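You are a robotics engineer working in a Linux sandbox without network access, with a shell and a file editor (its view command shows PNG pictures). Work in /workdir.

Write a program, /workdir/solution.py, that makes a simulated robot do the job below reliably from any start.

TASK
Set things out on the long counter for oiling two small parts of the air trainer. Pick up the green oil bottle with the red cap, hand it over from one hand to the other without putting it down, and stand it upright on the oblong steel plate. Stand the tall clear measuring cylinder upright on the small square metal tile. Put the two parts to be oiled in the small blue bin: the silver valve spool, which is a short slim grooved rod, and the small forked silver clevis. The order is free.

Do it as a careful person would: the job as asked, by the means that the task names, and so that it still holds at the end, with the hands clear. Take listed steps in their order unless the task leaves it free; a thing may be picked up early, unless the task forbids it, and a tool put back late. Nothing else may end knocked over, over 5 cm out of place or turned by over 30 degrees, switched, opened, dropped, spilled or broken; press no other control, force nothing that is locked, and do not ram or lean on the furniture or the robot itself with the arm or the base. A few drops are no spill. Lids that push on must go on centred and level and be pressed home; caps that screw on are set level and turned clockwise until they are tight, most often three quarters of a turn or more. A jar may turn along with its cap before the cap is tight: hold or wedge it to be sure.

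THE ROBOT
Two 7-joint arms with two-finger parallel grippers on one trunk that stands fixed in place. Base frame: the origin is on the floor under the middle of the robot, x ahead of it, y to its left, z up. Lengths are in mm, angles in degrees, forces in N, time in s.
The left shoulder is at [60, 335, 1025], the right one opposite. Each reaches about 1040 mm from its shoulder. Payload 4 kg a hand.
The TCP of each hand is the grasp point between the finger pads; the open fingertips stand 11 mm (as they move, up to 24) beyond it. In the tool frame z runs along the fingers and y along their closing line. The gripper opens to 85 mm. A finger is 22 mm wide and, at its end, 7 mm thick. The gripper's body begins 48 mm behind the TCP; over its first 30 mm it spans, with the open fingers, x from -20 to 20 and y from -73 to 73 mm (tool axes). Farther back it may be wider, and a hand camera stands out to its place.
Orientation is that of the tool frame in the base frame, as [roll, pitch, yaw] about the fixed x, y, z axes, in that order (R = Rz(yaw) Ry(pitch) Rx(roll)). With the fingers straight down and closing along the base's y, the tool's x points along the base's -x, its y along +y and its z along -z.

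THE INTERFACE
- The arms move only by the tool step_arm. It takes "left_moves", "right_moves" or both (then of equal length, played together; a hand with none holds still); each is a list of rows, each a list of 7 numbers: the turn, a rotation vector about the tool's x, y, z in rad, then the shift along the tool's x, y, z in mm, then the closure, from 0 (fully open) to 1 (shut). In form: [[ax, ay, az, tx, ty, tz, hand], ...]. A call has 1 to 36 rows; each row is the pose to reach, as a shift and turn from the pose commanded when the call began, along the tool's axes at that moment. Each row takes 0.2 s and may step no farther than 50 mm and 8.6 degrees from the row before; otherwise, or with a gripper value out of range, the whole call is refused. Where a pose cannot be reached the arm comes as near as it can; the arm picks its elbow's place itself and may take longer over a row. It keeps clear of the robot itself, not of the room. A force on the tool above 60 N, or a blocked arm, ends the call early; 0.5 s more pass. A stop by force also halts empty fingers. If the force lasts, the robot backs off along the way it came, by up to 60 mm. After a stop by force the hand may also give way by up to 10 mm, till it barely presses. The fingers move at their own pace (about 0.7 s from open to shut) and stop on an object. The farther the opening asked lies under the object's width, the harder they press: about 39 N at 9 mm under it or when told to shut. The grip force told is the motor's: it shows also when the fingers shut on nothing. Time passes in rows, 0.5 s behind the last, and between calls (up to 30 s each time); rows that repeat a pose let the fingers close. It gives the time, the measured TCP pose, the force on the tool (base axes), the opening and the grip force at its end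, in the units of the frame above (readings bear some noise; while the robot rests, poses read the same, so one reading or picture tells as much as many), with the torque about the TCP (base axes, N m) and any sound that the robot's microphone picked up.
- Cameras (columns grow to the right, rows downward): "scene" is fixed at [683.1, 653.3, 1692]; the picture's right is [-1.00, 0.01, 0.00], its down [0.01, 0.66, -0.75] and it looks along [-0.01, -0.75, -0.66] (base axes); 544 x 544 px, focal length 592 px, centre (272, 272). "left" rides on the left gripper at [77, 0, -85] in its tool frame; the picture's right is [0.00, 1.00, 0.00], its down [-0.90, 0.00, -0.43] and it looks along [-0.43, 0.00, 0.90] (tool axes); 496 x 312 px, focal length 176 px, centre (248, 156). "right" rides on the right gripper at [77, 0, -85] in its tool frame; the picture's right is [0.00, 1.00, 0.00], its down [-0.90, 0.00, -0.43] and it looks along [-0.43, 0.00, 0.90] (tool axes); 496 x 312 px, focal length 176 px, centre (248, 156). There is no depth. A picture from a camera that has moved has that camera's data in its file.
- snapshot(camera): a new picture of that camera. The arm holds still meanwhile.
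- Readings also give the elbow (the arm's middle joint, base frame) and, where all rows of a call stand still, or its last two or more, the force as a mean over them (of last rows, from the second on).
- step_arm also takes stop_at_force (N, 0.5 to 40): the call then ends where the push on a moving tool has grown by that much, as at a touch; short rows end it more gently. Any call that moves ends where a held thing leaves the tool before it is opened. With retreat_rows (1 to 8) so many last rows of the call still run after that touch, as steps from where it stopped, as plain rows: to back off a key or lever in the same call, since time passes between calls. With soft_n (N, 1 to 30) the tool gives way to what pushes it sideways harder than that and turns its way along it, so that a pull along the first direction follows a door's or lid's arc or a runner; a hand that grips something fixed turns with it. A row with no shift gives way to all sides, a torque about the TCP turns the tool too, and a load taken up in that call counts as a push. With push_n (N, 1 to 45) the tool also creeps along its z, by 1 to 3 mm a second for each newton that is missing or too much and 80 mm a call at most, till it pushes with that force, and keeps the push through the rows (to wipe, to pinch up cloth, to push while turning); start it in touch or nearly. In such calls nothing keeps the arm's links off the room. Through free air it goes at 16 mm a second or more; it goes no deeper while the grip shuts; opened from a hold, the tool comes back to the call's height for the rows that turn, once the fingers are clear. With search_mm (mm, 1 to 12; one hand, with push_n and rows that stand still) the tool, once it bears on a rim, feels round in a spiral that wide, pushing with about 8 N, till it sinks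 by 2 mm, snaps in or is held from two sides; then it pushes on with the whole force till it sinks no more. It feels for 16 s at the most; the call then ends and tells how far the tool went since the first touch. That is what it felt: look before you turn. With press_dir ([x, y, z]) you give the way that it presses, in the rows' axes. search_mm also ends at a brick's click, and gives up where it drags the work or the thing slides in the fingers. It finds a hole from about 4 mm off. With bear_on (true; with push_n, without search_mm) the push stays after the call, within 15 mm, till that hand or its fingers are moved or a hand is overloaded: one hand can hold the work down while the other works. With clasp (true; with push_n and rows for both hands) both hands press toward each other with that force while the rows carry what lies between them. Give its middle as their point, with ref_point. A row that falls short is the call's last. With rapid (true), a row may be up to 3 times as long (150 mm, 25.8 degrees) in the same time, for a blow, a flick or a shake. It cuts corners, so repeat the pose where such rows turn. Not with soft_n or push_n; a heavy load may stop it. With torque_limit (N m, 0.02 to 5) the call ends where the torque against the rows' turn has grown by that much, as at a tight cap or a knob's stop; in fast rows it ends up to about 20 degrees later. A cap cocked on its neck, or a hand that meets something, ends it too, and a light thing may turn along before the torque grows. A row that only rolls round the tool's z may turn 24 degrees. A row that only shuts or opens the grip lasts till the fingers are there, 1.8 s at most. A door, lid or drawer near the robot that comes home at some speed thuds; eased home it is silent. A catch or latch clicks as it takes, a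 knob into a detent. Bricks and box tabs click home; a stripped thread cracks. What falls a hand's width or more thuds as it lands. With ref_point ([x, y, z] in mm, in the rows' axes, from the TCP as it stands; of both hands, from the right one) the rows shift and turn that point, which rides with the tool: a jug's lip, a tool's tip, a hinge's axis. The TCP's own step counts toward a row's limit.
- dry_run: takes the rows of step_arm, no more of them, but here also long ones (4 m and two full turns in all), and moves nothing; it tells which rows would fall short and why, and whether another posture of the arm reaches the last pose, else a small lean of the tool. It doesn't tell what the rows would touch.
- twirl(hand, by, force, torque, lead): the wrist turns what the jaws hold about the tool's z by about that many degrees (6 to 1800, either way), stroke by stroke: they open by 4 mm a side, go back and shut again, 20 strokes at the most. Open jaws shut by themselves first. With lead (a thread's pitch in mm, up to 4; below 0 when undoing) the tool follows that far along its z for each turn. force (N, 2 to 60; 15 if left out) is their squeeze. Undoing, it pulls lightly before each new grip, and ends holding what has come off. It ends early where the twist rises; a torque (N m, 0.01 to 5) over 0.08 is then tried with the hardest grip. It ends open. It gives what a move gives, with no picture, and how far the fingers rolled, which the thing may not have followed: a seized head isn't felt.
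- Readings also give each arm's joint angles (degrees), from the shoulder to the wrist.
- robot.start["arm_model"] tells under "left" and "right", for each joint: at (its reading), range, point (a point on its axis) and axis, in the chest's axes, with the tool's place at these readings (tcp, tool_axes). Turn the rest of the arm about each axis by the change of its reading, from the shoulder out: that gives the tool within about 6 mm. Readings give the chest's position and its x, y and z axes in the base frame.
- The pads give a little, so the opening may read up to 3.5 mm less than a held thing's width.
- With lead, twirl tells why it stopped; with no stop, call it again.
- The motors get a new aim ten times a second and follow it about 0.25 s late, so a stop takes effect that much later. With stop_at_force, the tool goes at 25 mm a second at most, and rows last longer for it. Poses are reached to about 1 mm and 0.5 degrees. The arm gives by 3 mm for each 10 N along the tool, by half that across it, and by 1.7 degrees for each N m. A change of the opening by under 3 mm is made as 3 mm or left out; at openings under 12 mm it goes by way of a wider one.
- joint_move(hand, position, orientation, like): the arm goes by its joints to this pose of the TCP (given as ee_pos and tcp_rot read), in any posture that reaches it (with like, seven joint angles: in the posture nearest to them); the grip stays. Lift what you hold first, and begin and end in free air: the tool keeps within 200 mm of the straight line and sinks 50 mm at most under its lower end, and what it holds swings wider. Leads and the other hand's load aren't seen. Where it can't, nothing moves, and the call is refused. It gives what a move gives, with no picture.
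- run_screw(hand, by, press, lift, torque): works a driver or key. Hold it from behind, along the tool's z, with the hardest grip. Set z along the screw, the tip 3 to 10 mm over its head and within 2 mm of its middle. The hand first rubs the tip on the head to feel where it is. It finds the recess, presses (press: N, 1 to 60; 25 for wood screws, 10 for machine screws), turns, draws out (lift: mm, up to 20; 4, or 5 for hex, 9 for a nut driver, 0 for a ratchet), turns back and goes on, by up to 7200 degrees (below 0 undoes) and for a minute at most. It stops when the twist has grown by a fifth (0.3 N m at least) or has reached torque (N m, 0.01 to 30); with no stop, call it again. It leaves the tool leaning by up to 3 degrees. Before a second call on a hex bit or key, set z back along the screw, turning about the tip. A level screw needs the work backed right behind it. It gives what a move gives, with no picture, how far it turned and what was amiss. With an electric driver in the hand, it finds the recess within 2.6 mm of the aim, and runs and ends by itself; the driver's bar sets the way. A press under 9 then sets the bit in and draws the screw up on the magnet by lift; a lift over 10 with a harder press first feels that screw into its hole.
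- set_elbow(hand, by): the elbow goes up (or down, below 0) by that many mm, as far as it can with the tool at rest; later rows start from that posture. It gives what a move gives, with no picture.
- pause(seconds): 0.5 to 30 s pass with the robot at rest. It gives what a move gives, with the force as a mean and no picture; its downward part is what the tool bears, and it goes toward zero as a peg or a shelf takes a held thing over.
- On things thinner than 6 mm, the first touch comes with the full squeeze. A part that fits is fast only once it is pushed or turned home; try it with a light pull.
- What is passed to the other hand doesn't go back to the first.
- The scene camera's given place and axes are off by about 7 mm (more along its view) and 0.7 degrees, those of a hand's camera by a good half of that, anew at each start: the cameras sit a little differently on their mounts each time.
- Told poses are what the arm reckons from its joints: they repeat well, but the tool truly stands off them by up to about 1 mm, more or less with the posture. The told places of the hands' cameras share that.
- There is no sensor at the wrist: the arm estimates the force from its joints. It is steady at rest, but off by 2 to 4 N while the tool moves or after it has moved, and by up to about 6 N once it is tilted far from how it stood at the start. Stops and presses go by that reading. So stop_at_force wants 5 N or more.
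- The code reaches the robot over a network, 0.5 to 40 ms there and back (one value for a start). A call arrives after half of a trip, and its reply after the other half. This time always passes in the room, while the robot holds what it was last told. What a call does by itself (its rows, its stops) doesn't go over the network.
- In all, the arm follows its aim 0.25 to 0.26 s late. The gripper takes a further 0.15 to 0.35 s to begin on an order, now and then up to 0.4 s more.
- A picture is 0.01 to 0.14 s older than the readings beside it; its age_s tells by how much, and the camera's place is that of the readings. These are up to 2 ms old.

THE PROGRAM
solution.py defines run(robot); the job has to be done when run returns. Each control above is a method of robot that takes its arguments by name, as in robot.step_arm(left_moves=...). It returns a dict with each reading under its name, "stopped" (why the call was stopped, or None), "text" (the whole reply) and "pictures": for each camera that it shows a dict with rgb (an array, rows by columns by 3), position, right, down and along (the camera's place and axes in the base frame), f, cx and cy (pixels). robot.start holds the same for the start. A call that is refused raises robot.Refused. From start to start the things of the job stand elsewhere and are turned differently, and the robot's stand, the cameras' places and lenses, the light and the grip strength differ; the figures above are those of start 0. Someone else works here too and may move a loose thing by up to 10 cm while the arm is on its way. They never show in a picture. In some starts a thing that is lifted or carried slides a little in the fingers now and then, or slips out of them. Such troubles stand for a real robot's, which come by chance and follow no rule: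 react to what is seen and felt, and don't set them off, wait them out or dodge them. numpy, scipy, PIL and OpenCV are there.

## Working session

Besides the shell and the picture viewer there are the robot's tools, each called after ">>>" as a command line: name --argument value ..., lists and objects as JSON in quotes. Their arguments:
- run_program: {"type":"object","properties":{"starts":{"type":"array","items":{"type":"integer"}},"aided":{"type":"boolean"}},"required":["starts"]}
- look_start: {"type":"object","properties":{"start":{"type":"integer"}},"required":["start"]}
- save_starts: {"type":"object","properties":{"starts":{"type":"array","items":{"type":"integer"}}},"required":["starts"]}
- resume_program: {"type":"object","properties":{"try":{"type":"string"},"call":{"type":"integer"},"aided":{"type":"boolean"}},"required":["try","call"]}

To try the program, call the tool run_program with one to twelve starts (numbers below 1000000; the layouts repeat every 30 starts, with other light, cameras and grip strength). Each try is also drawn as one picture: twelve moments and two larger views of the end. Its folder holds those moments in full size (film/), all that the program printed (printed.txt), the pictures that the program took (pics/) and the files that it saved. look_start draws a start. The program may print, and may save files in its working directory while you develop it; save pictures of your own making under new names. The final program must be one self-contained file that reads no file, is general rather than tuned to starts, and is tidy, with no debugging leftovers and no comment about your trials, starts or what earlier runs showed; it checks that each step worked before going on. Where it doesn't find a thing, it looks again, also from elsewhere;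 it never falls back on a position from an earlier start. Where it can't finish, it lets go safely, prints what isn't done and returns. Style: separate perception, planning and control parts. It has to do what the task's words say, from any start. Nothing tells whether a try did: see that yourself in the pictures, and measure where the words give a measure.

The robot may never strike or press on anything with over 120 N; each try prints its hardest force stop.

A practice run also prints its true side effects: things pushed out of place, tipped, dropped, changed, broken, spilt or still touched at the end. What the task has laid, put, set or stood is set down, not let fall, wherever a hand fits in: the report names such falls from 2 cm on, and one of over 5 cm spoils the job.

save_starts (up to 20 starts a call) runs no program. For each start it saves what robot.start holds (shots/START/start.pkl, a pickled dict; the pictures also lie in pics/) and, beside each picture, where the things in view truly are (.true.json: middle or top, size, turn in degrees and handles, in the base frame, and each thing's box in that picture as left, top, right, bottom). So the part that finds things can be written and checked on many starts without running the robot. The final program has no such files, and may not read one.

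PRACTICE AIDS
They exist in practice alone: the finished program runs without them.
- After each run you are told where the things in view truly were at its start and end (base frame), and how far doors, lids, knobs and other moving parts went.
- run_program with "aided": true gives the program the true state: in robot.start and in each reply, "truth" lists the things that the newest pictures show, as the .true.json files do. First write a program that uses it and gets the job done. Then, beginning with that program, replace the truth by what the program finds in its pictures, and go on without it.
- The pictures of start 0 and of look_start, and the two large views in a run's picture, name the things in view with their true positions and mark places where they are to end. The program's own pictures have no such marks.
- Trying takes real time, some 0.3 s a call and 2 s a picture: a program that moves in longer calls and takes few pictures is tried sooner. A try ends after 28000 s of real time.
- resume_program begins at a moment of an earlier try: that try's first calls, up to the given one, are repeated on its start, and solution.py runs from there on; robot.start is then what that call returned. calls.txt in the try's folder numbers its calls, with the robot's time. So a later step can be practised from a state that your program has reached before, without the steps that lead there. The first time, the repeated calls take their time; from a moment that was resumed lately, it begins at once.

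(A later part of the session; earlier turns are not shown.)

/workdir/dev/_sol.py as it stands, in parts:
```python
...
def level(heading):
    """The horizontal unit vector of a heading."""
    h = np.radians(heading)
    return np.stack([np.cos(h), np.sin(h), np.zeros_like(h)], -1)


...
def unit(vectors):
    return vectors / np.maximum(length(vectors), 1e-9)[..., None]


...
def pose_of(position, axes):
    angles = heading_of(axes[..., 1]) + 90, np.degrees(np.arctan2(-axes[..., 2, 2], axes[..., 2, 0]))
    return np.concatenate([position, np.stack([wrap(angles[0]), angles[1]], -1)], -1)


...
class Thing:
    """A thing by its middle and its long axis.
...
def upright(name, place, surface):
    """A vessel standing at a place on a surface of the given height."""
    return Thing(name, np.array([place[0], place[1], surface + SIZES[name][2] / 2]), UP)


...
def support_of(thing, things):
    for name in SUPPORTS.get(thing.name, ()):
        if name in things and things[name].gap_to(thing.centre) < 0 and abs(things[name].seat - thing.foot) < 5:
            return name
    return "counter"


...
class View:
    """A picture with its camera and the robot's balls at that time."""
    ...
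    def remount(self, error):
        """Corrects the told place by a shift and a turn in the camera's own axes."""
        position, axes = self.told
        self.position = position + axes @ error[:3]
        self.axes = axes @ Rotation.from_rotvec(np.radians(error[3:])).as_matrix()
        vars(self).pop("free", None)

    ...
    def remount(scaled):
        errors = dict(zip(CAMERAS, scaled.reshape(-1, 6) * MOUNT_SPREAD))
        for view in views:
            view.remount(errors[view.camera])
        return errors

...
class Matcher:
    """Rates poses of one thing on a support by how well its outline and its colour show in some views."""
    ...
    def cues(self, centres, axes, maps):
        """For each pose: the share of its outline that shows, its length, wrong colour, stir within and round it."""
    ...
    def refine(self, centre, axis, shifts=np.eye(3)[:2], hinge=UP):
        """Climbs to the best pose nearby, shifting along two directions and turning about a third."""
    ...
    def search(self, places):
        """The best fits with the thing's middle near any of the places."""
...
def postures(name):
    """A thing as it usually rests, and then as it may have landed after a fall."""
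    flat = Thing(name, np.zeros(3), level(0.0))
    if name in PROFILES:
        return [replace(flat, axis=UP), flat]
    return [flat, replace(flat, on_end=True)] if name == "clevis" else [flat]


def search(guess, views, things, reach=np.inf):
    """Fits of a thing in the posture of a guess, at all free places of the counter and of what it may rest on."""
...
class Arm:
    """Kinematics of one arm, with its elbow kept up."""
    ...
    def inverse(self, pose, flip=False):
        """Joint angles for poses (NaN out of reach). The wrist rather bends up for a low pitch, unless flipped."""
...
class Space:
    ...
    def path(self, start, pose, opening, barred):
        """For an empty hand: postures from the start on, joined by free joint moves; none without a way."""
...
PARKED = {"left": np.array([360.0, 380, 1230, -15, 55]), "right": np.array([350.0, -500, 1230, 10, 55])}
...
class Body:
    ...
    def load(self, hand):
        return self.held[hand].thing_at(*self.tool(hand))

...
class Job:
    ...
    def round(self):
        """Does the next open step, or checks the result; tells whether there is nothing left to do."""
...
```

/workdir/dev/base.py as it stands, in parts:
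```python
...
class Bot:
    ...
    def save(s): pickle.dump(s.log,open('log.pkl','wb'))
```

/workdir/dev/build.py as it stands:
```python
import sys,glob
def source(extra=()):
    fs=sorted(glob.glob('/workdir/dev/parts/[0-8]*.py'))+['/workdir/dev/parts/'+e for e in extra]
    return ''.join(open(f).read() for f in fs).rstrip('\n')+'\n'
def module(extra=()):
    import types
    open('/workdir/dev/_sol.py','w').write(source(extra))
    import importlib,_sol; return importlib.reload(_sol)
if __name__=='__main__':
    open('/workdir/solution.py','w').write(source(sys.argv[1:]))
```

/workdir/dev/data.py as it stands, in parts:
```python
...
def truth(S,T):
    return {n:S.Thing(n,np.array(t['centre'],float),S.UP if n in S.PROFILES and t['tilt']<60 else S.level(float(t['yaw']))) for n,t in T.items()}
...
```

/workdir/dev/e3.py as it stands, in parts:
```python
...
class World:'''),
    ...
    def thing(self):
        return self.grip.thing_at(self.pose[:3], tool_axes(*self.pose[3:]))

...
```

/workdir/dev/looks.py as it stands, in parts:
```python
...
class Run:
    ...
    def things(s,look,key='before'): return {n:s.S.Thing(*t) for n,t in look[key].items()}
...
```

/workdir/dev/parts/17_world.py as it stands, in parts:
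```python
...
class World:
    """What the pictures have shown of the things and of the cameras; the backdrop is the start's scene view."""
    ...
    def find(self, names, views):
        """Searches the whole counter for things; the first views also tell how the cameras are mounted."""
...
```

```bash
cd /workdir/dev; sed -n 470,890p parts/20_planning.py
```

```text
        return np.array(core + [(*(self.centre + point), 6) for point in rim])

    def ends_at(self, poses):
        """Balls round the pads and the held thing at poses of the hand."""
        balls = np.vstack([pad_balls(self.width), self.balls])
        return carried(balls, poses[..., :3], tool_axes(poses[..., 3], poses[..., 4]))

    def hang(self, pitch):
        """How far the load or the fingertips reach below the TCP."""
        ends = self.ends_at(np.multiply.outer(pitch, (0, 0, 0, 0, 1)))
        return (ends[..., 3] - ends[..., 2]).max(-1)

    def hovering(self, pose):
        """The pose over a given one at which a carry ends."""
        return raised(pose, max(COUNTER + self.carry_heights[0] + self.hang(pose[4]) - pose[2], 0))

    def poses(self, centre, headings, pitch):
        """Poses of the hand that have the thing's middle at the given place."""
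        headings, pitch = np.broadcast_arrays(np.array(headings, float), pitch)
        position = centre - tool_axes(headings, pitch) @ self.centre
        return np.concatenate([position, np.stack([headings, pitch], -1)], -1)

    def thing_at(self, position, axes):
        """The held thing, with the tool at that pose."""
        return Thing(self.name, position + axes @ self.centre, axes @ self.axis)

    def holding(self, centre, position, axes):
        """This grip with the thing's middle at a place, but midway between the pads, and the tool at that pose."""
        return replace(self, centre=(centre - position) @ axes * (1, 0, 1))

    def seen_as(self, vessel, position, axes):
        """This grip with its vessel placed and leaning as it is seen, and the tool at that pose."""
        return replace(self.holding(vessel.centre, position, axes), axis=vessel.axis @ axes, up=vessel.axis @ axes)


def vessel_grip(name, height, pitch):
    """A grip round an upright vessel, at a height over its foot."""
    axes = tool_axes(0.0, pitch)
    centre = (SIZES[name][2] / 2 - height) * UP + (1 if name == "bottle" else 4, 0, 0)
    return Grip(name, 2 * radius_at(name, height), centre @ axes, UP @ axes, UP @ axes, 0.3 * (pitch - 30))


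def part_grip(name, endwise, pitch, play, ahead, tip_gap):
    """A grip on a lying part, by its ends or across, with the fingertips just over the surface.

    The part's middle lies so far ahead of the middle of the pads.
    """
    width, middle = SIZES[name][0 if endwise else 1], SIZES[name][2] / 2
    tip, p = fingertip(width), np.radians(pitch)
    corner = tip * np.array([np.cos(p), 0, -np.sin(p)]) - PAD_HALF_WIDTH * np.array([np.sin(p), 0, np.cos(p)])
    rise = middle - tip_gap
    behind = rise / np.tan(p)
    before = min(rise * np.tan(p), 2 * PAD_HALF_WIDTH / np.sin(p) - behind)
    axes = tool_axes(0.0, pitch)
    centre = corner + ((before - behind) / 2 + ahead * (1 if endwise else 2), 0, rise)
    axis = np.array([0.0, 1, 0]) if endwise else axes[0]
    merit = 4 - 0.25 * abs(85 - pitch) - 10 * endwise - abs(ahead) - 2 * tip_gap
    return Grip(name, width, centre @ axes, axis, UP @ axes, merit, play)


def toppling_grip(name, pitch, play):
    """A grip round a part that stands on end. With the fingers upright it leans so far that it will lie down."""
    axes = tool_axes(0.0, pitch)
    return Grip(name, SIZES[name][1], np.array([0.0, 0, 12]), UP @ axes, -axes[0], -0.3 * abs(pitch - 40), play)


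def backed_off(poses, distance):
    back = -distance * tool_axes(poses[..., 3], poses[..., 4])[..., 2]
    return poses + np.concatenate([back, 0 * back[..., :2]], -1)


def raised(poses, height):
    return poses + np.array([0, 0, height, 0, 0])


@dataclass
class Choice:
    """A rated way to take or leave a thing. A take names how it is left, and a place if that isn't the goal."""

    score: float = -np.inf
    hand: str = None
    grip: Grip = None
    pose: np.ndarray = None
    leave: "Choice" = None
    aside: Thing = None

    def __bool__(self):
        return bool(np.isfinite(self.score))

    def adapted_to(self, grip):
        """The pose that has the vessel upright at the same place, after it has shifted in the hand."""
        thing = self.grip.thing_at(self.pose[:3], tool_axes(*self.pose[3:]))
        return replace(self, grip=grip, pose=grip.poses(thing.centre, self.pose[3], grip.upright_pitch))


def best(choices):
    return max(choices, key=lambda choice: choice.score, default=Choice())


def jointly(*scores):
    """The score of steps that all have to work: mostly that of the worst."""
    return min(scores) + 0.1 * (np.mean(scores) - min(scores)) if np.isfinite(min(scores)) else -np.inf


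def in_place(name, things, slack=1.0):
    """Whether a thing is seen to rest well on or in its goal."""
    thing, goal = things.get(name), things.get(GOALS[name])
    if thing is None or goal is None:
        return False
    offset = abs((thing.centre - goal.centre) @ turn_about(UP, goal.yaw))[:2]
    if name in PARTS:
        return offset.max() < BIN_INSIDE and thing.centre[2] < goal.top
    allowed = 10 * slack + np.array([PLATE_LEEWAY * (name == "bottle"), 0])
    return thing.standing and support_of(thing, things) == goal.name and (offset < allowed).all()


@dataclass
class Planner:
    """Chooses hands, grips and poses. Once the bottle is handed over, only its keeper takes it."""

    arms: dict
    things: dict
    giver: str = None
    keeper: str = None
    failures: tuple = ()
    leeway: float = 0.0

    def having(self, *things):
        return replace(self, things={**self.things, **{thing.name: thing for thing in things}})

    def space(self, hand, without=None, other=None):
        things = {name: thing for name, thing in self.things.items() if name != without}
        return Space(self.arms[hand], things, other, leeway=self.leeway)

    def hands_for(self, name):
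        return (self.keeper,) if name == "bottle" and self.keeper else HANDS

    def shunned(self, hand, poses):
        """A penalty for poses like those that have failed before."""
        return sum(25.0 * (length(pose_change(pose, poses)) < 20) for failed, pose in self.failures if failed == hand)

    def draw(self, hand, thing):
        """The change of pose that draws a far bottle along the counter to where the arm can lift it."""
        spoke = (self.arms[hand].shoulder - thing.centre) * (1, 1, 0)
        needed = thing is self.things.get("bottle") and support_of(thing, self.things) == "counter"
        return np.append(needed * max(length(spoke) - LIFTING_REACH, 0) * unit(spoke), (0, 0))

    def choose(self, hand, grip, thing, poses, merits=0.0, other=None):
        """The best of some poses at a thing, for coming or going empty and for rising or sinking with it."""
        space, touch = self.space(hand, thing.name, other), ("counter", support_of(thing, self.things))
        empty = np.stack([backed_off(poses, share * APPROACH) for share in (0, 0.3, 0.65, 1)], 1)
        draw = self.draw(hand, thing)
        if length(draw) > LONGEST_DRAW:
            return Choice()
        loaded = np.stack([poses, raised(poses, grip.lift * (other is None))], 1) + draw
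        scores = self.space(hand, thing.name).rate(loaded, grip.width, None if grip.name in PARTS else grip, touch)
        able = np.isfinite(scores)
        if able.any():
            scores[able] = np.minimum(scores[able], space.rate(empty[able], grip.opening, touch=touch))
        scores += grip.merit + merits - 0.25 * length(draw) - self.shunned(hand, poses)
        return Choice(scores.max(), hand, grip, poses[scores.argmax()])

    # Ways to take and to leave things

    def stand(self, hand, grip, thing, heading=None, other=None):
        """The best pose at which a grip meets an upright vessel, near a heading if one is given."""
        headings = self.space(hand).outward(thing.centre) + np.arange(-90, 91, 7.5)
        merits = 0.0 if heading is None else -0.12 * abs(wrap(headings - heading))
        return self.choose(hand, grip, thing, grip.poses(thing.centre, headings, grip.upright_pitch), merits, other)

    def on_goal(self, name, along=0.0):
        goal = self.things[GOALS[name]]
        return upright(name, goal.centre + along * goal.axis, goal.top)

    def onto_goal(self, hand, grip, heading=None):
        """The best pose for standing a vessel on its goal; on the plate a little nearer if that is far."""
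        choices = [self.stand(hand, grip, self.on_goal(grip.name), heading)]
        if grip.name == "bottle" and choices[0].score < 5:
            plate = self.things["plate"]
            nearer = np.sign((self.arms[hand].shoulder - plate.centre) @ plate.axis)
            for along in (PLATE_LEEWAY / 2, PLATE_LEEWAY):
                choice = self.stand(hand, grip, self.on_goal("bottle", nearer * along), heading)
                choices.append(replace(choice, score=choice.score - 0.3 * along))
        return best(choices)

    def bin_poses(self, hand, grip):
        """Poses at which a part can be let go in the bin, and their scores: the lower the better."""
        box, space = self.things["bin"], self.space(hand, grip.name)
        pitches = (90, 75, 60) if grip.endwise else (grip.upright_pitch,)
        options = []
        for turn, pitch, aside, ahead in product(range(0, 360, 45), pitches, range(-24, 25, 8), (0, 14)):
            along, across = level(box.yaw + turn + np.array([0, 90]))
            if not (grip.endwise and ahead):
                shift = aside * along if grip.endwise else aside * across + ahead * along
                options.append(grip.poses(box.centre + shift, box.yaw + turn, pitch))
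        options = np.array(options)
        options[:, 2] = box.seat + grip.hang(options[:, 4])
        poses, scores = [], []
        for drop, cost in DROP_COSTS.items():
            if np.max(scores, initial=-np.inf) < AMPLE_MARGIN - cost:
                rows = np.stack([raised(options, height) for height in (drop, 25, 45, OVER_BIN)], 1)
                poses.append(rows[:, 0])
                scores.append(space.rate(rows, grip.width + BIN_PLAY, grip, ("counter",), 8.0) - cost)
        poses = np.vstack(poses)
        return poses, np.concatenate(scores) - self.shunned(hand, poses)

    @cached_property
    def room_for_spool(self):
        """If the spool is still to be laid, the best ways to do it: their scores and the balls of the room needed."""
        take = "spool" in self.things and not in_place("spool", self.things) and self.part_transfer("spool")
        if not take:
            return None
        poses, scores = self.bin_poses(take.hand, take.grip)
        top = np.argsort(-scores)[:30]
        return scores[top] - scores.max(), take.grip.ends_at(poses[top])

    def into_bin(self, hand, grip, heading=None):
        """The best pose at which to let a part go in the bin, leaving room for the other."""
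        box = self.things["bin"]
        poses, scores = self.bin_poses(hand, grip)
        laid = carried(grip.balls, poses[:, :3], tool_axes(poses[:, 3], poses[:, 4]))
        if grip.name == "spool" and not in_place("clevis", self.things):
            scores += 0.7 * np.minimum(length((laid.mean(1)[:, :3] - box.centre)[:, :2]), 16)
        if grip.name == "clevis" and self.room_for_spool:
            losses, needed = self.room_for_spool
            laid[..., 2] -= (poses[:, 2] - grip.hang(poses[:, 4]) - box.seat)[:, None]
            scores += (losses - 3 * np.clip(8 - ball_gap(laid[:, None], needed), 0, 11)).max(-1)
        if heading is not None:
            outward = self.space(hand).outward(box.centre)
            scores -= 0.08 * abs(wrap(poses[:, 3] - outward) - wrap(heading - outward))
        return Choice(scores.max(), hand, grip, poses[scores.argmax()])

    def put_aside(self, hand, grip, pose):
        """The nearest pose at which a load can be left on bare counter."""
        space = self.space(hand)
        radius = (SIZES[grip.name][0] + 1) / 2
        choice = Choice()
        for distance, direction in [(0, 0), *product((30, 60, 100, 160), range(0, 360, 45))]:
            place = pose[:3] + tool_axes(pose[3], pose[4]) @ grip.centre + distance * level(direction)
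            place[2] = COUNTER + SIZES[grip.name][2] / 2
            bare = space.ground_gap(place) > radius + min(distance / 2, 15)
            if bare and place[0] > min(pose[0] - 10, SAFE_FROM_EDGE) and choice.score < 25 - 0.5 * distance:
                headings = np.append(pose[3], space.outward(place) + np.arange(-60, 61, 20))
                merits = -0.5 * distance - 0.3 * np.minimum(abs(wrap(headings - pose[3])), 60)
                poses = grip.poses(place, headings, grip.upright_pitch)
                poses[:, 2] = COUNTER + grip.hang(poses[:, 4])
                choice = best([choice, self.choose(hand, grip, Thing(grip.name, place, UP), poses, merits)])
        return choice

    # Whole transfers

    def part_transfer(self, name):
        return next(filter(None, (self.part_transfer_with(name, *kind) for kind in PART_GRIPS)), Choice())

    def part_transfer_with(self, name, play, shifts, tip_gaps, leeway):
        part, plans = self.things[name], []
        for endwise, hand in product((False, True), HANDS):
            takes = []
            for pitch, ahead, tip_gap in product((90, 80, 70, 60, 50, 42), shifts, tip_gaps):
                grip = part_grip(name, endwise, pitch, play, ahead, tip_gap)
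                if part.on_end:
                    pitch -= 30
                    grip = toppling_grip(name, pitch, play)
                poses = grip.poses(part.centre, part.yaw + 90 * endwise + np.array([0, 180]), pitch)
                takes.append(replace(self, leeway=leeway).choose(hand, grip, part, poses))
            for take in sorted(filter(None, takes), key=lambda choice: -choice.score)[:2]:
                if take.score > best(plans).score - 3:
                    leave = self.into_bin(hand, take.grip, take.pose[3])
                    plans.append(replace(take, score=jointly(take.score, 10 + leave.score), leave=leave))
        return best(plans)

    def vessel_transfer(self, name, aside=None):
        """One hand moves a standing vessel onto its goal, or to a place aside."""
        plans = []
        for hand, pitch in product(self.hands_for(name), (10, 18, 25, 32)):
            grip = vessel_grip(name, HIGH_GRIPS[name], pitch)
            take = self.stand(hand, grip, self.things[name])
            if take:
                leave = self.stand(hand, grip, aside) if aside else self.onto_goal(hand, grip)
                plans.append(replace(take, score=jointly(take.score, leave.score), leave=leave, aside=aside))
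        return best(plans)

    def bottle_transfer(self):
        """One hand takes the bottle high or low; the other takes it over there where it is free."""
        high = [vessel_grip("bottle", HIGH_GRIPS["bottle"], pitch) for pitch in (8, 15, 22)]
        low = [vessel_grip("bottle", LOW_GRIP, pitch) for pitch in (10, 14, 18)]
        plans = []
        for giver, (first, second) in product(HANDS, ((high, low), (low, high))):
            take = best(self.stand(giver, grip, self.things["bottle"]) for grip in first)
            if take:
                leave = best(self.onto_goal(OTHER[giver], grip) for grip in second)
                score = jointly(take.score, leave.score) + 30 * (giver == self.giver)
                plans.append(replace(take, score=score, leave=leave))
        return best(plans)

    def righting(self, name):
        """One hand takes a lying vessel from above, to stand it up nearby."""
        vessel, plans = self.things[name], []
        for hand, height, pitch in product(self.hands_for(name), (80, 60, 100), (4, 12, 20)):
            grip = vessel_grip(name, height, pitch)
            poses = grip.poses(vessel.centre, [vessel.yaw], pitch + 90)
            take = self.choose(hand, grip, vessel, poses, -0.2 * abs(height - 80))
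            plans.append(replace(take, aside=vessel))
        return best(plans)

    def transfer(self, name):
        if name in PARTS:
            return self.part_transfer(name)
        if not self.things[name].standing:
            return self.righting(name)
        return self.bottle_transfer() if name == "bottle" and not self.keeper else self.vessel_transfer(name)

    def detour(self, side, start, goal):
        """A penalty for a way of the bottle that is roundabout or high."""
        space = self.space(side.hand, "bottle")
        poses = space.haul(space.arm.inverse(start), start, goal, side.grip, "plate")
        if poses is None:
            return 100.0
        return 0.08 * max(length(np.diff(poses[:, :3], axis=0)).sum() - length((goal - start)[:3]) - 25, 0)

    def meeting(self, take, start):
        """The pose in which the giver offers the bottle: low, over bare counter and on its way."""
        giver, receiver = take, take.leave
        places = grid(np.arange(520.0, 821, 60), np.arange(-420, 241, 60), (0, 60, 140)).reshape(-1, 3)
        costs = 0.25 * places[:, 2] + 0.03 * sum(length((places - side.pose[:3])[:, :2]) for side in (giver, receiver))
        costs += 0.6 * np.clip(60 - self.space(giver.hand, "bottle").ground_gap(places), 0, 40)
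        places[:, 2] += COUNTER + giver.grip.carry_heights[0] + SIZES["bottle"][2] / 2
        sides = []
        for side in (giver, receiver):
            headings = (-1 if side.hand == "left" else 1) * np.array([20, 35, 50, 65, 80])
            poses = side.grip.poses(places[:, None], headings + np.zeros((len(places), 1)), side.grip.upright_pitch)
            rows = np.stack([poses, backed_off(poses, APPROACH)], -2).reshape(-1, 2, 5)
            space = self.space(side.hand, "bottle")
            scores = np.minimum(space.rate(rows, FULL_OPENING), space.rate(rows[:, :1], side.grip.width, side.grip))
            sides.append((poses, scores.reshape(poses.shape[:2]) - self.shunned(side.hand, poses)))
        (gives, give_scores), (takes, take_scores) = sides
        scores = np.minimum(give_scores[:, :, None], take_scores[:, None, :]) - costs[:, None, None]
        scores -= 0.4 * np.maximum(110 - abs(gives[:, :, None, 3] - takes[:, None, :, 3]), 0)
        plans = {}
        for index in np.argsort(-scores, axis=None)[:200]:
            place, i, j = np.unravel_index(index, scores.shape)
            score, give, get = scores[place, i, j], gives[place, i], takes[place, j]
            if len(plans) == MEETINGS_TRIED or score <= best(plans.values()).score:
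                break
            pair = [np.vstack(self.arms[hand].balls(self.arms[hand].inverse(pose), FULL_OPENING))
                    for hand, pose in ((giver.hand, give), (receiver.hand, get))]
            if place not in plans and ball_gap(*pair) > 4:
                score -= self.detour(giver, start, give)
                score -= self.detour(receiver, get, receiver.grip.hovering(receiver.pose))
                plans[place] = Choice(score, giver.hand, giver.grip, give)
        return best(plans.values())

    def take_over(self, hand, held, bottle, other):
        """The best way to take the bottle above or below the grip in which the other hand holds it."""
        below = min(LOW_GRIP, held.height - GRIP_SPACING + 3)
        above = max(HIGH_GRIPS["bottle"], held.height + GRIP_SPACING - 3)
        plans = []
        for height, pitch in product((below, above), (4, 10, 14, 18, 22)):
            grip = vessel_grip("bottle", height, pitch)
            take = 18 < height < HIGHEST_HOLD - 6 and self.stand(hand, grip, bottle, other=other)
            if take:
                plans.append(replace(take, score=jointly(take.score + 12, self.onto_goal(hand, grip).score)))
        return best(plans)

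    # The order

    def best_order(self, names):
        """The open transfers as choices, in the order whose worst step is best."""
        known = {}

        def steps(order):
            for i, name in enumerate(order):
                moved = tuple(sorted(set(order[:i]) & set(PROFILES)))
                if (name, moved) not in known:
                    known[name, moved] = self.having(*map(self.on_goal, moved)).transfer(name)
                yield name, known[name, moved]

        def rating(order):
            scores = np.maximum([choice.score for _, choice in steps(order)], -1000)
            rolls_about = set(PARTS) <= set(order) and order.index("spool") < order.index("clevis")
            return scores.mean() + min(scores.min(), 20) - 3 * rolls_about

        return dict(steps(max(permutations(names), key=rating)))

    def making_way(self, name):
        """A vessel's move to a free place after which a transfer that can't be done now can be done."""
        plans = []
        places = grid(np.arange(530.0, 831, 75), np.arange(-490, 211, 70), [COUNTER]).reshape(-1, 3)
        for vessel in (self.things[other] for other in PROFILES if other in self.things):
            out_of_reach = upright(vessel.name, (5000, 0), COUNTER)
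            if not vessel.standing or not (vessel.name == name or self.having(out_of_reach).transfer(name)):
                continue
            free = places[self.space("left", vessel.name).ground_gap(places) > 65]
            for place in free[np.argsort(length(free - vessel.centre))]:
                after = self.having(upright(vessel.name, place, COUNTER))
                score = after.transfer(name).score
                if score > best(plans).score and GOALS[vessel.name] in self.things:
                    move = self.vessel_transfer(vessel.name, after.things[vessel.name])
                    plans.append(replace(move, score=min(move.score, score, after.transfer(vessel.name).score)))
                if best(plans).score > 12:
                    break
        return best(plans)

    def next_take(self, names):
        """What to take next, and how."""
        steps = self.best_order(names)
        for name, choice in steps.items():
            if not choice and not self.transfer(name):
                move = self.making_way(name)
                if move:
                    return move
        return next(filter(None, map(self.transfer, steps)), Choice())
```

```bash
cd /workdir/dev; cat > plainrun.py <<'E'
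"""views of a run without a log: the arms' postures are reckoned from the hand cameras' places"""
import glob,json,os,pickle,numpy as np
from PIL import Image
class Plain:
    def __init__(s,S,run):
        s.S=S; s.dir='/workdir/runs/'+run
        st=pickle.load(open(sorted(glob.glob('/workdir/shots/*/start.pkl'))[0],'rb'))
        s.arms={h:S.Arm(st['arm_model'][h],np.array(st['chest position'])) for h in S.HANDS}
        s.files={int(os.path.basename(f).split('_')[0]):f for f in glob.glob(s.dir+'/pics/*.json') if not os.path.basename(f).startswith('000')}
        s.mounts={}
    def cam(s,n): return os.path.basename(s.files[n]).split('_')[1][:-5]
    def pose(s,n):
        c=json.load(open(s.files[n])); R,D,A=(np.array(c[k]) for k in('right','down','along'))
        x=s.S.unit(-0.90*D-0.43*A); z=s.S.unit(-0.43*D+0.90*A)
        return s.S.pose_of(np.array(c['position'])-77*x+85*z,np.stack([x,R,z],-1))
    def hand(s,n,h):
        ns=[k for k in s.files if s.cam(k)==h]
        if s.cam(n)=='scene' and n+1 in s.files and n+2 in s.files: n+=2
        before=[k for k in ns if k<=n+ (1 if h=='right' else 0)]
        return s.pose(max(before)) if before else s.S.PARKED[h]
    def view(s,n,opening=85):
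        S=s.S; c=json.load(open(s.files[n])); c['rgb']=np.array(Image.open(s.files[n][:-4]+'png').convert('RGB'))
        balls=np.vstack([np.vstack(s.arms[h].balls(s.arms[h].inverse(s.hand(n,h)),opening)) for h in S.HANDS])
        v=S.View(s.cam(n),c,balls); v.remount(s.mounts.get(v.camera,np.zeros(6))); return v
E
cat > t_257.py <<'E'
import build,numpy as np,pickle,os
from plainrun import Plain
np.set_printoptions(precision=2,suppress=True,linewidth=200)
S=build.module(); P=Plain(S,'052_start257')
ns=sorted(P.files); first=ns[:9]; print(first,[P.cam(n) for n in first])
views=[P.view(n) for n in first]
W=S.World(views[-1]); W.find(list(S.SIZES),views); P.mounts=W.mounts
for n,t in W.things.items(): print(n,t.centre,round(t.yaw))
pickle.dump((W.mounts,{n:(t.name,t.centre,t.axis) for n,t in W.things.items()}),open('w257.pkl','wb'))
E
export OMP_NUM_THREADS=1 OPENBLAS_NUM_THREADS=1; time python3 t_257.py
```

```text
[3, 5, 8, 10, 13, 15, 18, 20, 21] ['left', 'left', 'left', 'left', 'right', 'right', 'right', 'right', 'scene']
bottle [ 878.12 -278.12  985.  ] 0
bin [462.12  69.   925.  ] 74
valve [ 824.5 -428.5  918. ] 92
supply [820.12 371.5  937.5 ] 81
plate [894.12  75.38 906.  ] 151
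tile [665.5  -59.12 904.5 ] 22
clevis [647.  67. 910.] -88
spool [818.5  368.62 983.  ] 89
cylinder [ 639.  -150.5  985. ] 0
real	0m36.858s
user	0m36.490s
sys	0m0.235s
```

```bash
cd /workdir/dev; cat > t_257b.py <<'E'
import build,numpy as np,pickle,os
from plainrun import Plain
from PIL import Image
np.set_printoptions(precision=2,suppress=True,linewidth=200)
S=build.module(); P=Plain(S,'052_start257')
P.mounts,th=pickle.load(open('w257.pkl','rb')); things={n:S.Thing(*t) for n,t in th.items()}
things['bottle']=S.upright('bottle',(892,80),912); things['cylinder']=S.upright('cylinder',(665,-57),909)
things['bin'].centre[:2]=447,69; things['clevis']=S.Thing('clevis',np.array([452,55,913.]),S.level(-58.)); del things['spool']
true=S.Thing('spool',np.array([791,350,983.]),S.level(-82.))
sets={'look':[303,304,305],'s1':[310,312,315,317,319,321,323,325,326],'s2':[331,333,335,337,339,341,344,346,347]}
sets['s12']=sets['s1']+sets['s2']
for k,ns in sets.items():
    views=[P.view(n) for n in ns]
    M=S.Matcher(true,views,things,'supply'); f=M.refine(true.centre,true.axis)
    print(k,'true',f.thing.centre,round(f.thing.yaw),'score %.3f w %.3f'%(f.score,f.weight),[np.round(c,2) for c in M.cues(f.thing.centre[None],f.thing.axis[None],M.fine)])
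    for v,n in zip(views,ns):
        m=S.Matcher(true,[v],things,'supply'); c=m.cues(f.thing.centre[None],f.thing.axis[None],m.fine)
        if c[1][0]>5: print('    ',n,np.round(np.ravel(c),2))
    fits=sorted(S.search(S.postures('spool')[0],views,things),key=lambda f:-f.weight)[:5]
    for f in fits: print('   ',f.thing.centre,round(f.thing.yaw),'%.3f %.3f'%(f.score,f.weight))
E
export OMP_NUM_THREADS=1 OPENBLAS_NUM_THREADS=1; time python3 t_257b.py
python3 - <<'E'
from PIL import Image
ns=[304,310,312,315,317,331,333,335]
o=Image.new('RGB',(496*3,312*3))
for i,n in enumerate(ns): o.paste(Image.open(f'/workdir/runs/052_start257/pics/{n}_left.png'),(496*(i%3),312*(i//3)))
o.save('/workdir/dev/m0.png')
E
```

```text
look true [788.5 350.  983. ] -81 score 0.172 w 0.085 [array([0.16]), array([290.3]), array([0.]), array([0.91]), array([0.37])]
     303 [  0.12 101.15   0.     0.87   0.51]
     304 [  0.15 189.15   0.     0.91   0.23]
    [786.62 350.12 983.  ] 85 0.135 0.065
    [837.12 112.12 920.  ] 61 0.153 0.058
    [840.   117.38 920.  ] 62 0.156 0.057
    [808.62 314.12 983.  ] 159 0.093 0.046
    [695.62 -44.5  917.  ] 125 0.142 0.045
s1 true [788.5  350.88 983.  ] -80 score 0.117 w 0.072 [array([0.15]), array([479.]), array([0.]), array([0.89]), array([0.47])]
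     310 [ 0.02 87.08  0.    0.85  0.57]
     312 [  0.17 157.05   0.     0.88   0.47]
     317 [  0.11 133.83   0.     0.83   0.37]
     326 [  0.12 101.04   0.     0.86   0.47]
    [674. -87. 917.] 23 0.189 0.103
    [674.   -86.88 917.  ] 23 0.189 0.103
    [788.38 351.   983.  ] 100 0.116 0.072
    [643.62 -72.12 917.  ] 110 0.171 0.071
    [643.88 -72.38 917.  ] 111 0.170 0.069
s2 true [788.5 351.5 983. ] -81 score 0.120 w 0.074 [array([0.16]), array([482.58]), array([0.]), array([0.89]), array([0.47])]
     331 [ 0.04 90.6   0.    0.83  0.6 ]
     333 [  0.15 157.05   0.     0.88   0.47]
     337 [  0.14 133.87   0.     0.87   0.37]
     347 [  0.12 101.06   0.     0.87   0.47]
    [674.5  -86.12 917.  ] 23 0.189 0.098
    [674.38 -86.12 917.  ] 24 0.189 0.097
    [643.5  -73.38 917.  ] 110 0.190 0.086
    [643.62 -73.5  917.  ] 110 0.189 0.085
    [643.88 -73.5  917.  ] 110 0.189 0.082
s12 true [788.5 351.5 983. ] -81 score 0.125 w 0.095 [array([0.16]), array([962.07]), array([0.]), array([0.9]), array([0.47])]
     310 [ 0.03 86.79  0.    0.85  0.59]
     312 [  0.13 157.16   0.     0.88   0.48]
     317 [  0.15 133.82   0.     0.83   0.37]
     326 [  0.13 101.04   0.     0.87   0.47]
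     331 [ 0.04 91.3   0.    0.83  0.59]
     333 [  0.15 157.04   0.     0.88   0.47]
     337 [  0.14 133.88   0.     0.87   0.38]
     347 [  0.12 101.04   0.     0.87   0.47]
    [674.  -86.5 917. ] 23 0.205 0.142
    [674.12 -86.12 917.  ] 24 0.204 0.140
    [644.   -72.88 917.  ] 111 0.202 0.118
    [643.88 -72.5  917.  ] 111 0.202 0.117
    [643.88 -72.5  917.  ] 111 0.202 0.117
real	0m19.641s
user	0m19.124s
sys	0m0.378s
```

View /workdir/dev/m0.png

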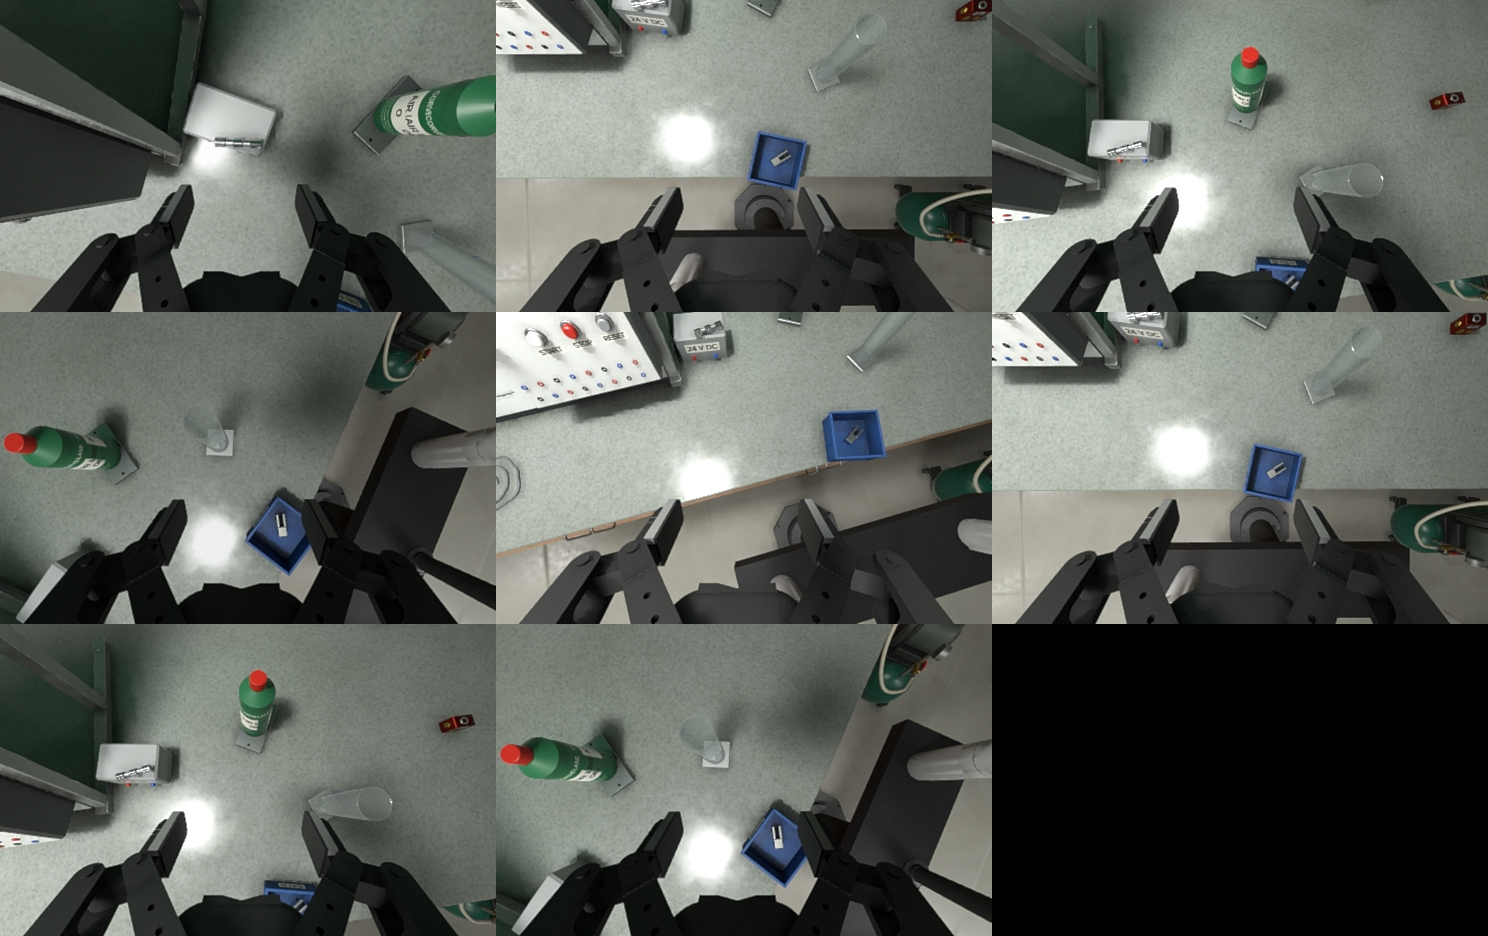

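```bash
cd /workdir/dev; for f in t_surv3.py t_follow.py t_part.py t_replay.py; do echo "## $f"; cat $f; done; ls ../runs/*/log.pkl | wc -l; ls ../runs/*/looks.pkl | sed 's/.*runs.//;s/.looks.pkl//' | tr '\n' ' '; nproc; free -g | head -2; df -h /workdir | tail -1
```

```text
## t_surv3.py
import t_surv2 as T2,sys,time,numpy as np,data
from multiprocessing import Pool
S=T2.S
def one(run):
    V,E=data.calibrated(S,run,upto=22); views=[v[1] for v in V][:9]; T=data.truth(S,V[8][2]); t=time.time()
    W=S.World(); W.mounts=E; W.find(list(S.SIZES),views)
    err={n:(S.length(W.things[n].centre-T[n].centre) if n in W.things else 999) for n in S.SIZES if n in T}
    return '%s %.0fs max %.1f '%(run,time.time()-t,max(v for n,v in err.items() if n not in S.BYSTANDERS))+str({n:round(e) for n,e in err.items() if e>(5 if n not in S.BYSTANDERS else 9)})
if __name__=='__main__':
    with Pool(2) as p: print(' | '.join(p.map(one,sys.argv[1:] or T2.runs(),1)))
## t_follow.py
# how well does Arm.follow predict the posture after step_arm calls?
import build,looks,sys,glob,os,numpy as np
from scipy.spatial.transform import Rotation as Ro
S=build.module()
for run in sorted(glob.glob('/workdir/runs/'+sys.argv[1])):
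    R=looks.Run(S,os.path.basename(run)); W=[]
    for i,(n,k,r,T) in enumerate(R.L):
        if n=='step_arm' and not r['stopped']:
            h='left' if 'left_moves' in k else 'right'; rows=np.array(k[h+'_moves']); p,a=R.tool(i-1,h)
            if len(rows)<4: continue
            poses=S.pose_of(p+rows[:,3:6]@a.T,a@Ro.from_rotvec(rows[:,:3]).as_matrix())
            q=R.arms[h].follow(R.joints(i-1,h),poses[None])[0,-1]; q1=R.joints(i,h)
            e=S.length(R.arms[h].forward(q)[2][3]-R.arms[h].forward(q1)[2][3]); W.append((e,i,abs(q-q1).max(),q1,q))
        if n=='joint_move':
            d=R.joints(i,k['hand'])-k['like']
            if abs(d).max()>6: print('  joint_move',i,d,np.array(k['like']))
    W.sort(key=lambda w:-w[0]); print(R.name,'median elbow err %.1f'%np.median([w[0] for w in W]),*['\n   %.0fmm call %d %.0f %s %s'%w for w in W[:int(sys.argv[2])]])
## t_part.py
"""how far a held part hangs below the belief: truth against a 1-D outline fit"""
import build,looks,sys,glob,os,pickle,numpy as np,cv2
cv2.setNumThreads(1)
S=build.module()
DROPS=np.arange(-6,27,1.0)
def one(run):
    R=looks.Run(S,run); out=[]; first={}
    for lk in R.looks:
        call=lk['call']-1; T=R.truth(call,3); held=R.held(lk)
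        for h in S.HANDS:
            if h not in held: first.pop(h,None)
        for h,g in held.items():
            if g.name not in S.PARTS: continue
            g=first.setdefault(h,g)
            if g.name not in T: continue
            pos,axes=R.tool(call,h); load=g.thing_at(pos,axes); d=T[g.name].centre-load.centre
            V=R.views(lk); row=dict(run=run,call=call,name=g.name,endwise=bool(g.endwise),d=d,dt=d@axes,tilt=R.L[call][3][g.name]['tilt'],pitch=S.pose_of(pos,axes)[4],z=load.centre[2])
            for key,views in(('hand',[V[S.CAMERAS.index(h)]]),('all',V)):
                m=S.Matcher(g.name,views,{},None,load.centre)
                side=S.unit(np.cross(axes[:,1],S.UP)); off=S.grid(DROPS,np.arange(-3,3.1,1.5),np.arange(-2,2.1,1))
                C=load.centre+off.reshape(-1,3)@np.array([-S.UP,side,axes[:,1]])
                c=m.cues(C,np.tile(load.axis,(len(C),1)),m.fine)
                row[key]=np.float32(c[0].reshape(off.shape[:3])); row[key+'_shown']=c[1].mean()
            out.append(row)
    return out
if __name__=='__main__':
    from multiprocessing import Pool
    runs=[os.path.basename(r) for a in sys.argv[1:] for r in sorted(glob.glob('/workdir/runs/'+a))]
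    with Pool(2) as p: D=sum(p.map(one,runs,1),[])
    pickle.dump(D,open('/tmp/part.pkl','wb')); print(len(D))
## t_replay.py
"""replays the looks of runs through the tracker: false alarms with true beliefs; recall with displaced beliefs"""
import build,looks,sys,glob,os,pickle,time,numpy as np
S=build.module(); np.set_printoptions(precision=1,suppress=True,linewidth=200)
def one(run):
    R=looks.Run(S,run); rng=np.random.default_rng(0); out=[]; B=R.things(R.looks[0]); W=S.World(); t0=time.process_time(); spent=0
    for li,lk in enumerate(R.looks):
        call=lk['call']-1; T=R.truth(call,9999); fresh=R.truth(call,3); V=R.views(lk); held=R.held(lk,'held_after'); names={g.name for g in held.values()}
        T['supply']=B['supply']; T['valve']=B['valve']
        loads={g.name:g.thing_at(*R.tool(call,h)) for h,g in held.items()}; things={n:t for n,t in T.items() if n not in names}
        things={n:(t if n in B and n in S.BYSTANDERS else S.Thing(n,t.centre+1.5*S.level(rng.uniform(0,360)),t.axis)) for n,t in things.items()}
        W.things=dict(things); t0=time.process_time(); W.update(V,loads,None); spent+=time.process_time()-t0
        tcps=[R.tool(call,h)[0] for h in S.HANDS]
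        for n,t in things.items():
            if n not in fresh or (n in S.PROFILES and not t.standing): continue
            d=S.length(W.things[n].centre-T[n].centre); near=min(S.length(p-t.centre) for p in tcps)
            out.append(dict(kind='stay',run=run,call=call,name=n,d=d,gone=bool(W.gone[n]),near=near,sup=S.support_of(t,things)))
        for n,t in things.items():
            if n not in fresh or (n in S.PROFILES and not t.standing) or S.support_of(t,things) not in('counter','supply'): continue
            near=min(S.length(p-t.centre) for p in tcps)
            if (near>190 and li%6) or any(S.support_of(o,things)==n for o in things.values()): continue
            for k in range(30):
                dist=rng.uniform(25,100); c=t.centre+dist*S.level(rng.uniform(0,360)); p=S.Thing(n,c,t.axis if t.standing else S.level(t.yaw+rng.uniform(-15,15)))
                sup=S.support_of(t,things)
                if (things[sup].gap_to(c)<-10 if sup!='counter' else c[0]>470 and all(o.gap_to(c)>max(S.SIZES[n][:2])/2 for m,o in things.items() if m!=n) and c[1]<S.trainer_side(things)-50):
                    W.things={**things,n:p}; W.follow(n,V,loads)
                    out.append(dict(kind='move',run=run,call=call,name=n,d=S.length(W.things[n].centre-T[n].centre),went=S.length(W.things[n].centre-c),dist=dist,gone=bool(W.gone[n]),near=near)); break
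    print(run,'cpu per look %.2f'%(spent/len(R.looks)),flush=True)
    return out
def report(D):
    for n in S.SIZES:
        A=[r for r in D if r['name']==n and r['kind']=='stay']
        bad=[r for r in A if r['d']>6]; gone=[r for r in A if r['gone']]
        print(n,len(A),'false moves',[(r['run'][-3:],r['call'],round(r['d'])) for r in bad][:8],len(bad),'false gone',[(r['run'][-3:],r['call'],round(r['near'])) for r in gone][:6],len(gone))
        for lo,hi in((0,190),(190,1e9)):
            M=[r for r in D if r['name']==n and r['kind']=='move' and lo<r['near']<=hi]
            if M: print('    near' if lo==0 else '    far ',len(M),'found',sum(r['d']<7 for r in M),'gone',sum(r['d']>=7 and r['gone'] for r in M),'wrong jump',sum(r['d']>=7 and r['went']>20 for r in M),'missed',[(r['run'][-3:],r['call'],round(r['dist'])) for r in M if r['d']>=7 and not r['gone']][:6*(lo==0)])
if __name__=='__main__':
    from multiprocessing import Pool
    runs=[os.path.basename(r) for a in sys.argv[1:] for r in sorted(glob.glob('/workdir/runs/'+a))]
    with Pool(2) as p: D=sum(p.map(one,runs,1),[])
    pickle.dump(D,open('/tmp/replay.pkl','wb')); report(D)
173
007_start0 008_start1 008_start2 008_start3 008_start4 008_start5 008_start8 009_start1 009_start10 009_start11 009_start12 009_start13 009_start6 009_start7 009_start9 010_start6 011_start6 012_start14 012_start15 012_start16 012_start17 012_start18 012_start19 012_start6 016_start14 016_start15 016_start17 016_start19 016_start30 016_start31 016_start32 016_start33 017_start15 017_start19 017_start34 017_start35 017_start36 017_start37 019_start37 019_start38 019_start39 019_start40 019_start41 019_start42 019_start43 019_start44 020_start41 020_start45 020_start46 020_start47 020_start48 020_start49 020_start60 020_start61 020_start62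 020_start63 021_start64 021_start65 021_start66 021_start67 021_start68 021_start69 021_start70 021_start71 021_start72 021_start73 022_start65 022_start68 022_start72 022_start74 022_start75 022_start76 022_start77 022_start78 022_start79 022_start90 023_start79 023_start91 023_start92 023_start93 023_start94 023_start95 023_start96 023_start97 023_start98 023_start99 024_start79 025_start100 025_start101 025_start102 025_start103 025_start104 025_start105 025_start106 025_start107 025_start108 025_start109 026_start100 027_start110 027_start111 027_start112 027_start113 027_start114 027_start115 027_start116 027_start117 027_start118 027_start119 028_start115 028_start140 028_start141 028_start142 028_start143 028_start144 028_start145 028_start146 028_start147 028_start148 028_start149 029_start120 029_start121 029_start122 029_start123 029_start124 029_start125 029_start126 029_start127 029_start128 029_start129 029_start130 029_start131 030_start132 030_start133 030_start134 030_start135 030_start136 030_start137 030_start138 030_start139 030_start172 030_start174 030_start176 030_start178 033_start219 035_start228 038_start228 039_start228 046_start101 046_start105 046_start146 046_start241 047_start241 048_start241 049_start241 050_start241 051_start240 051_start242 051_start243 051_start245 051_start248 051_start249 2
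               total        used        free      shared  buff/cache   available
Mem:               3           0           3           0           0           3
/dev/vda        252G   40G   42G  49% /
```

```bash
cd /workdir/dev; cat > mk_surveys.py <<'E'
"""collects all surveys of the logged runs (pictures, balls, truth) into /tmp/surveys"""
import build,looks,glob,os,pickle,numpy as np
S=build.module(); os.makedirs('/tmp/surveys',exist_ok=True); np.set_printoptions(precision=0,suppress=True)
seen=set()
for f in sorted(glob.glob('/workdir/runs/*/looks.pkl'))[::-1]:
    run=f.split('/')[-2]
    if int(run[:3])<19 or int(run[:3]) in(33,35,38,39,47,48,49,50) or run=='046_start241': continue
    try: R=looks.Run(S,run)
    except Exception as e: print(run,e); continue
    if not R.looks: continue
    inlook={c for l in R.looks for c in range(l['call']-3,l['call'])}
    cur=[]; sets=[]
    for i,(n,k,r,T) in enumerate(R.L):
        if n=='snapshot' and i not in inlook:
            cur.append(i)
            if k['camera']=='scene': sets.append(cur); cur=[]
    B=R.things(R.looks[0])
    for j,calls in enumerate(sets):
        if len(calls)<6: continue
        lay=int(run.split('start')[1])%30
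        if j==0:
            if lay in seen: continue
            seen.add(lay)
        T=R.truth(calls[-1],9999); raw=R.L[calls[-1]][3]
        if not all(n in T for n in S.GOALS) or 'supply' not in B or 'valve' not in B: continue
        for n in S.BYSTANDERS: T[n]=B[n]
        if raw['clevis']['tilt']>60 and T['clevis'].centre[2]-900>20 and T['clevis'].centre[2]<935: T['clevis'].on_end=True
        pics=[(R.L[c][1]['camera'],R.L[c][2]['pictures'][R.L[c][1]['camera']],np.vstack([R.balls(c,h) for h in S.HANDS])) for c in calls]
        pickle.dump((pics,R.mounts,{n:(t.name,t.centre,t.axis,t.on_end) for n,t in T.items()}),open(f'/tmp/surveys/{"a" if j==0 else "m"}_{run}_{calls[-1]}.pkl','wb'))
        if j: print(run,calls[-1],[(n,S.support_of(T[n],T),T[n].centre) for n in S.PARTS],flush=True)
E
export OMP_NUM_THREADS=1 OPENBLAS_NUM_THREADS=1; time python3 mk_surveys.py; ls /tmp/surveys | wc -l
```

```text
046_start105 77 [('clevis', 'counter', array([ 656., -121.,  910.])), ('spool', 'supply', array([780., 191., 983.]))]
030_start174 198 [('clevis', 'counter', array([474., -94., 910.])), ('spool', 'supply', array([839., 370., 983.]))]
030_start137 252 [('clevis', 'bin', array([460.,  51., 913.])), ('spool', 'counter', array([684., 316., 908.]))]
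030_start132 226 [('clevis', 'counter', array([ 609., -113.,  910.])), ('spool', 'supply', array([780., 208., 983.]))]
030_start132 276 [('clevis', 'counter', array([601., -94., 910.])), ('spool', 'supply', array([780., 208., 983.]))]
029_start131 215 [('clevis', 'counter', array([649., -32., 910.])), ('spool', 'supply', array([930., 320., 983.]))]
029_start126 190 [('clevis', 'counter', array([468.,  -7., 910.])), ('spool', 'supply', array([780., 217., 983.]))]
028_start146 313 [('clevis', 'bin', array([663.,  20., 913.])), ('spool', 'supply', array([908., 271., 983.]))]
028_start145 223 [('clevis', 'counter', array([684., -40., 910.])), ('spool', 'supply', array([875., 270., 983.]))]
028_start145 344 [('clevis', 'bin', array([496., -74., 913.])), ('spool', 'counter', array([603.,  35., 908.]))]
028_start145 390 [('clevis', 'bin', array([496., -74., 913.])), ('spool', 'counter', array([594.,  35., 908.]))]
028_start144 35 [('clevis', 'counter', array([ 476., -184.,  910.])), ('spool', 'supply', array([839., 370., 983.]))]
028_start144 145 [('clevis', 'counter', array([ 476., -184.,  910.])), ('spool', 'supply', array([839., 370., 983.]))]
028_start144 163 [('clevis', 'counter', array([ 476., -184.,  910.])), ('spool', 'supply', array([839., 370., 983.]))]
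028_start143 149 [('clevis', 'counter', array([589.,  19., 910.])), ('spool', 'supply', array([746., 370., 983.]))]
027_start118 59 [('clevis', 'counter', array([ 618., -353.,  910.])), ('spool', 'supply', array([780., 198., 983.]))]
027_start118 330 [('clevis', 'bin', array([466., 191., 913.])), ('spool', 'counter', array([647., 180., 908.]))]
027_start115 35 [('clevis', 'counter', array([700., -21., 910.])), ('spool', 'supply', array([875., 270., 983.]))]
027_start115 223 [('clevis', 'counter', array([700., -21., 910.])), ('spool', 'supply', array([875., 270., 983.]))]
027_start115 267 [('clevis', 'counter', array([700., -21., 910.])), ('spool', 'supply', array([875., 270., 983.]))]
027_start115 453 [('clevis', 'bin', array([487., -93., 913.])), ('spool', 'supply', array([875., 270., 983.]))]
027_start115 535 [('clevis', 'bin', array([487., -93., 913.])), ('spool', 'supply', array([875., 270., 983.]))]
027_start115 572 [('clevis', 'bin', array([487., -93., 913.])), ('spool', 'supply', array([875., 270., 983.]))]
027_start115 590 [('clevis', 'bin', array([487., -93., 913.])), ('spool', 'supply', array([875., 270., 983.]))]
027_start110 288 [('clevis', 'counter', array([ 634., -274.,  910.])), ('spool', 'bin', array([511.,  48., 911.]))]
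026_start100 99 [('clevis', 'counter', array([583.,   7., 910.])), ('spool', 'supply', array([880., 270., 983.]))]
026_start100 241 [('clevis', 'bin', array([606., 121., 913.])), ('spool', 'supply', array([881., 271., 983.]))]
025_start101 139 [('clevis', 'counter', array([ 640., -135.,  910.])), ('spool', 'supply', array([930., 320., 983.]))]
025_start101 305 [('clevis', 'bin', array([677., 219., 913.])), ('spool', 'supply', array([930., 320., 983.]))]
025_start101 382 [('clevis', 'bin', array([677., 219., 913.])), ('spool', 'supply', array([930., 320., 983.]))]
025_start100 213 [('clevis', 'counter', array([ 714., -315.,  925.])), ('spool', 'supply', array([880., 270., 983.]))]
025_start100 258 [('clevis', 'counter', array([ 714., -315.,  925.])), ('spool', 'supply', array([872., 275., 983.]))]
025_start100 353 [('clevis', 'counter', array([ 714., -315.,  925.])), ('spool', 'bin', array([578., 100., 911.]))]
025_start100 373 [('clevis', 'counter', array([ 714., -315.,  925.])), ('spool', 'bin', array([578., 100., 911.]))]
023_start98 177 [('clevis', 'counter', array([748., -59., 910.])), ('spool', 'supply', array([830., 203., 983.]))]
023_start98 334 [('clevis', 'bin', array([545., -79., 913.])), ('spool', 'supply', array([831., 205., 983.]))]
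022_start74 92 [('clevis', 'counter', array([518., 106., 910.])), ('spool', 'supply', array([728., 320., 983.]))]
021_start72 36 [('clevis', 'counter', array([ 660., -239.,  910.])), ('spool', 'supply', array([780., 208., 983.]))]
021_start72 103 [('clevis', 'counter', array([ 660., -239.,  910.])), ('spool', 'supply', array([780., 208., 983.]))]
021_start72 122 [('clevis', 'counter', array([ 660., -239.,  910.])), ('spool', 'supply', array([780., 208., 983.]))]
020_start49 320 [('clevis', 'bin', array([560., -87., 913.])), ('spool', 'counter', array([655.,  92., 908.]))]
019_start43 309 [('clevis', 'bin', array([472., 108., 913.])), ('spool', 'counter', array([750., 252., 908.]))]
019_start39 176 [('clevis', 'bin', array([578., 165., 913.])), ('spool', 'supply', array([707., 320., 983.]))]
73
real	0m8.698s
user	0m4.377s
sys	0m3.496s
```

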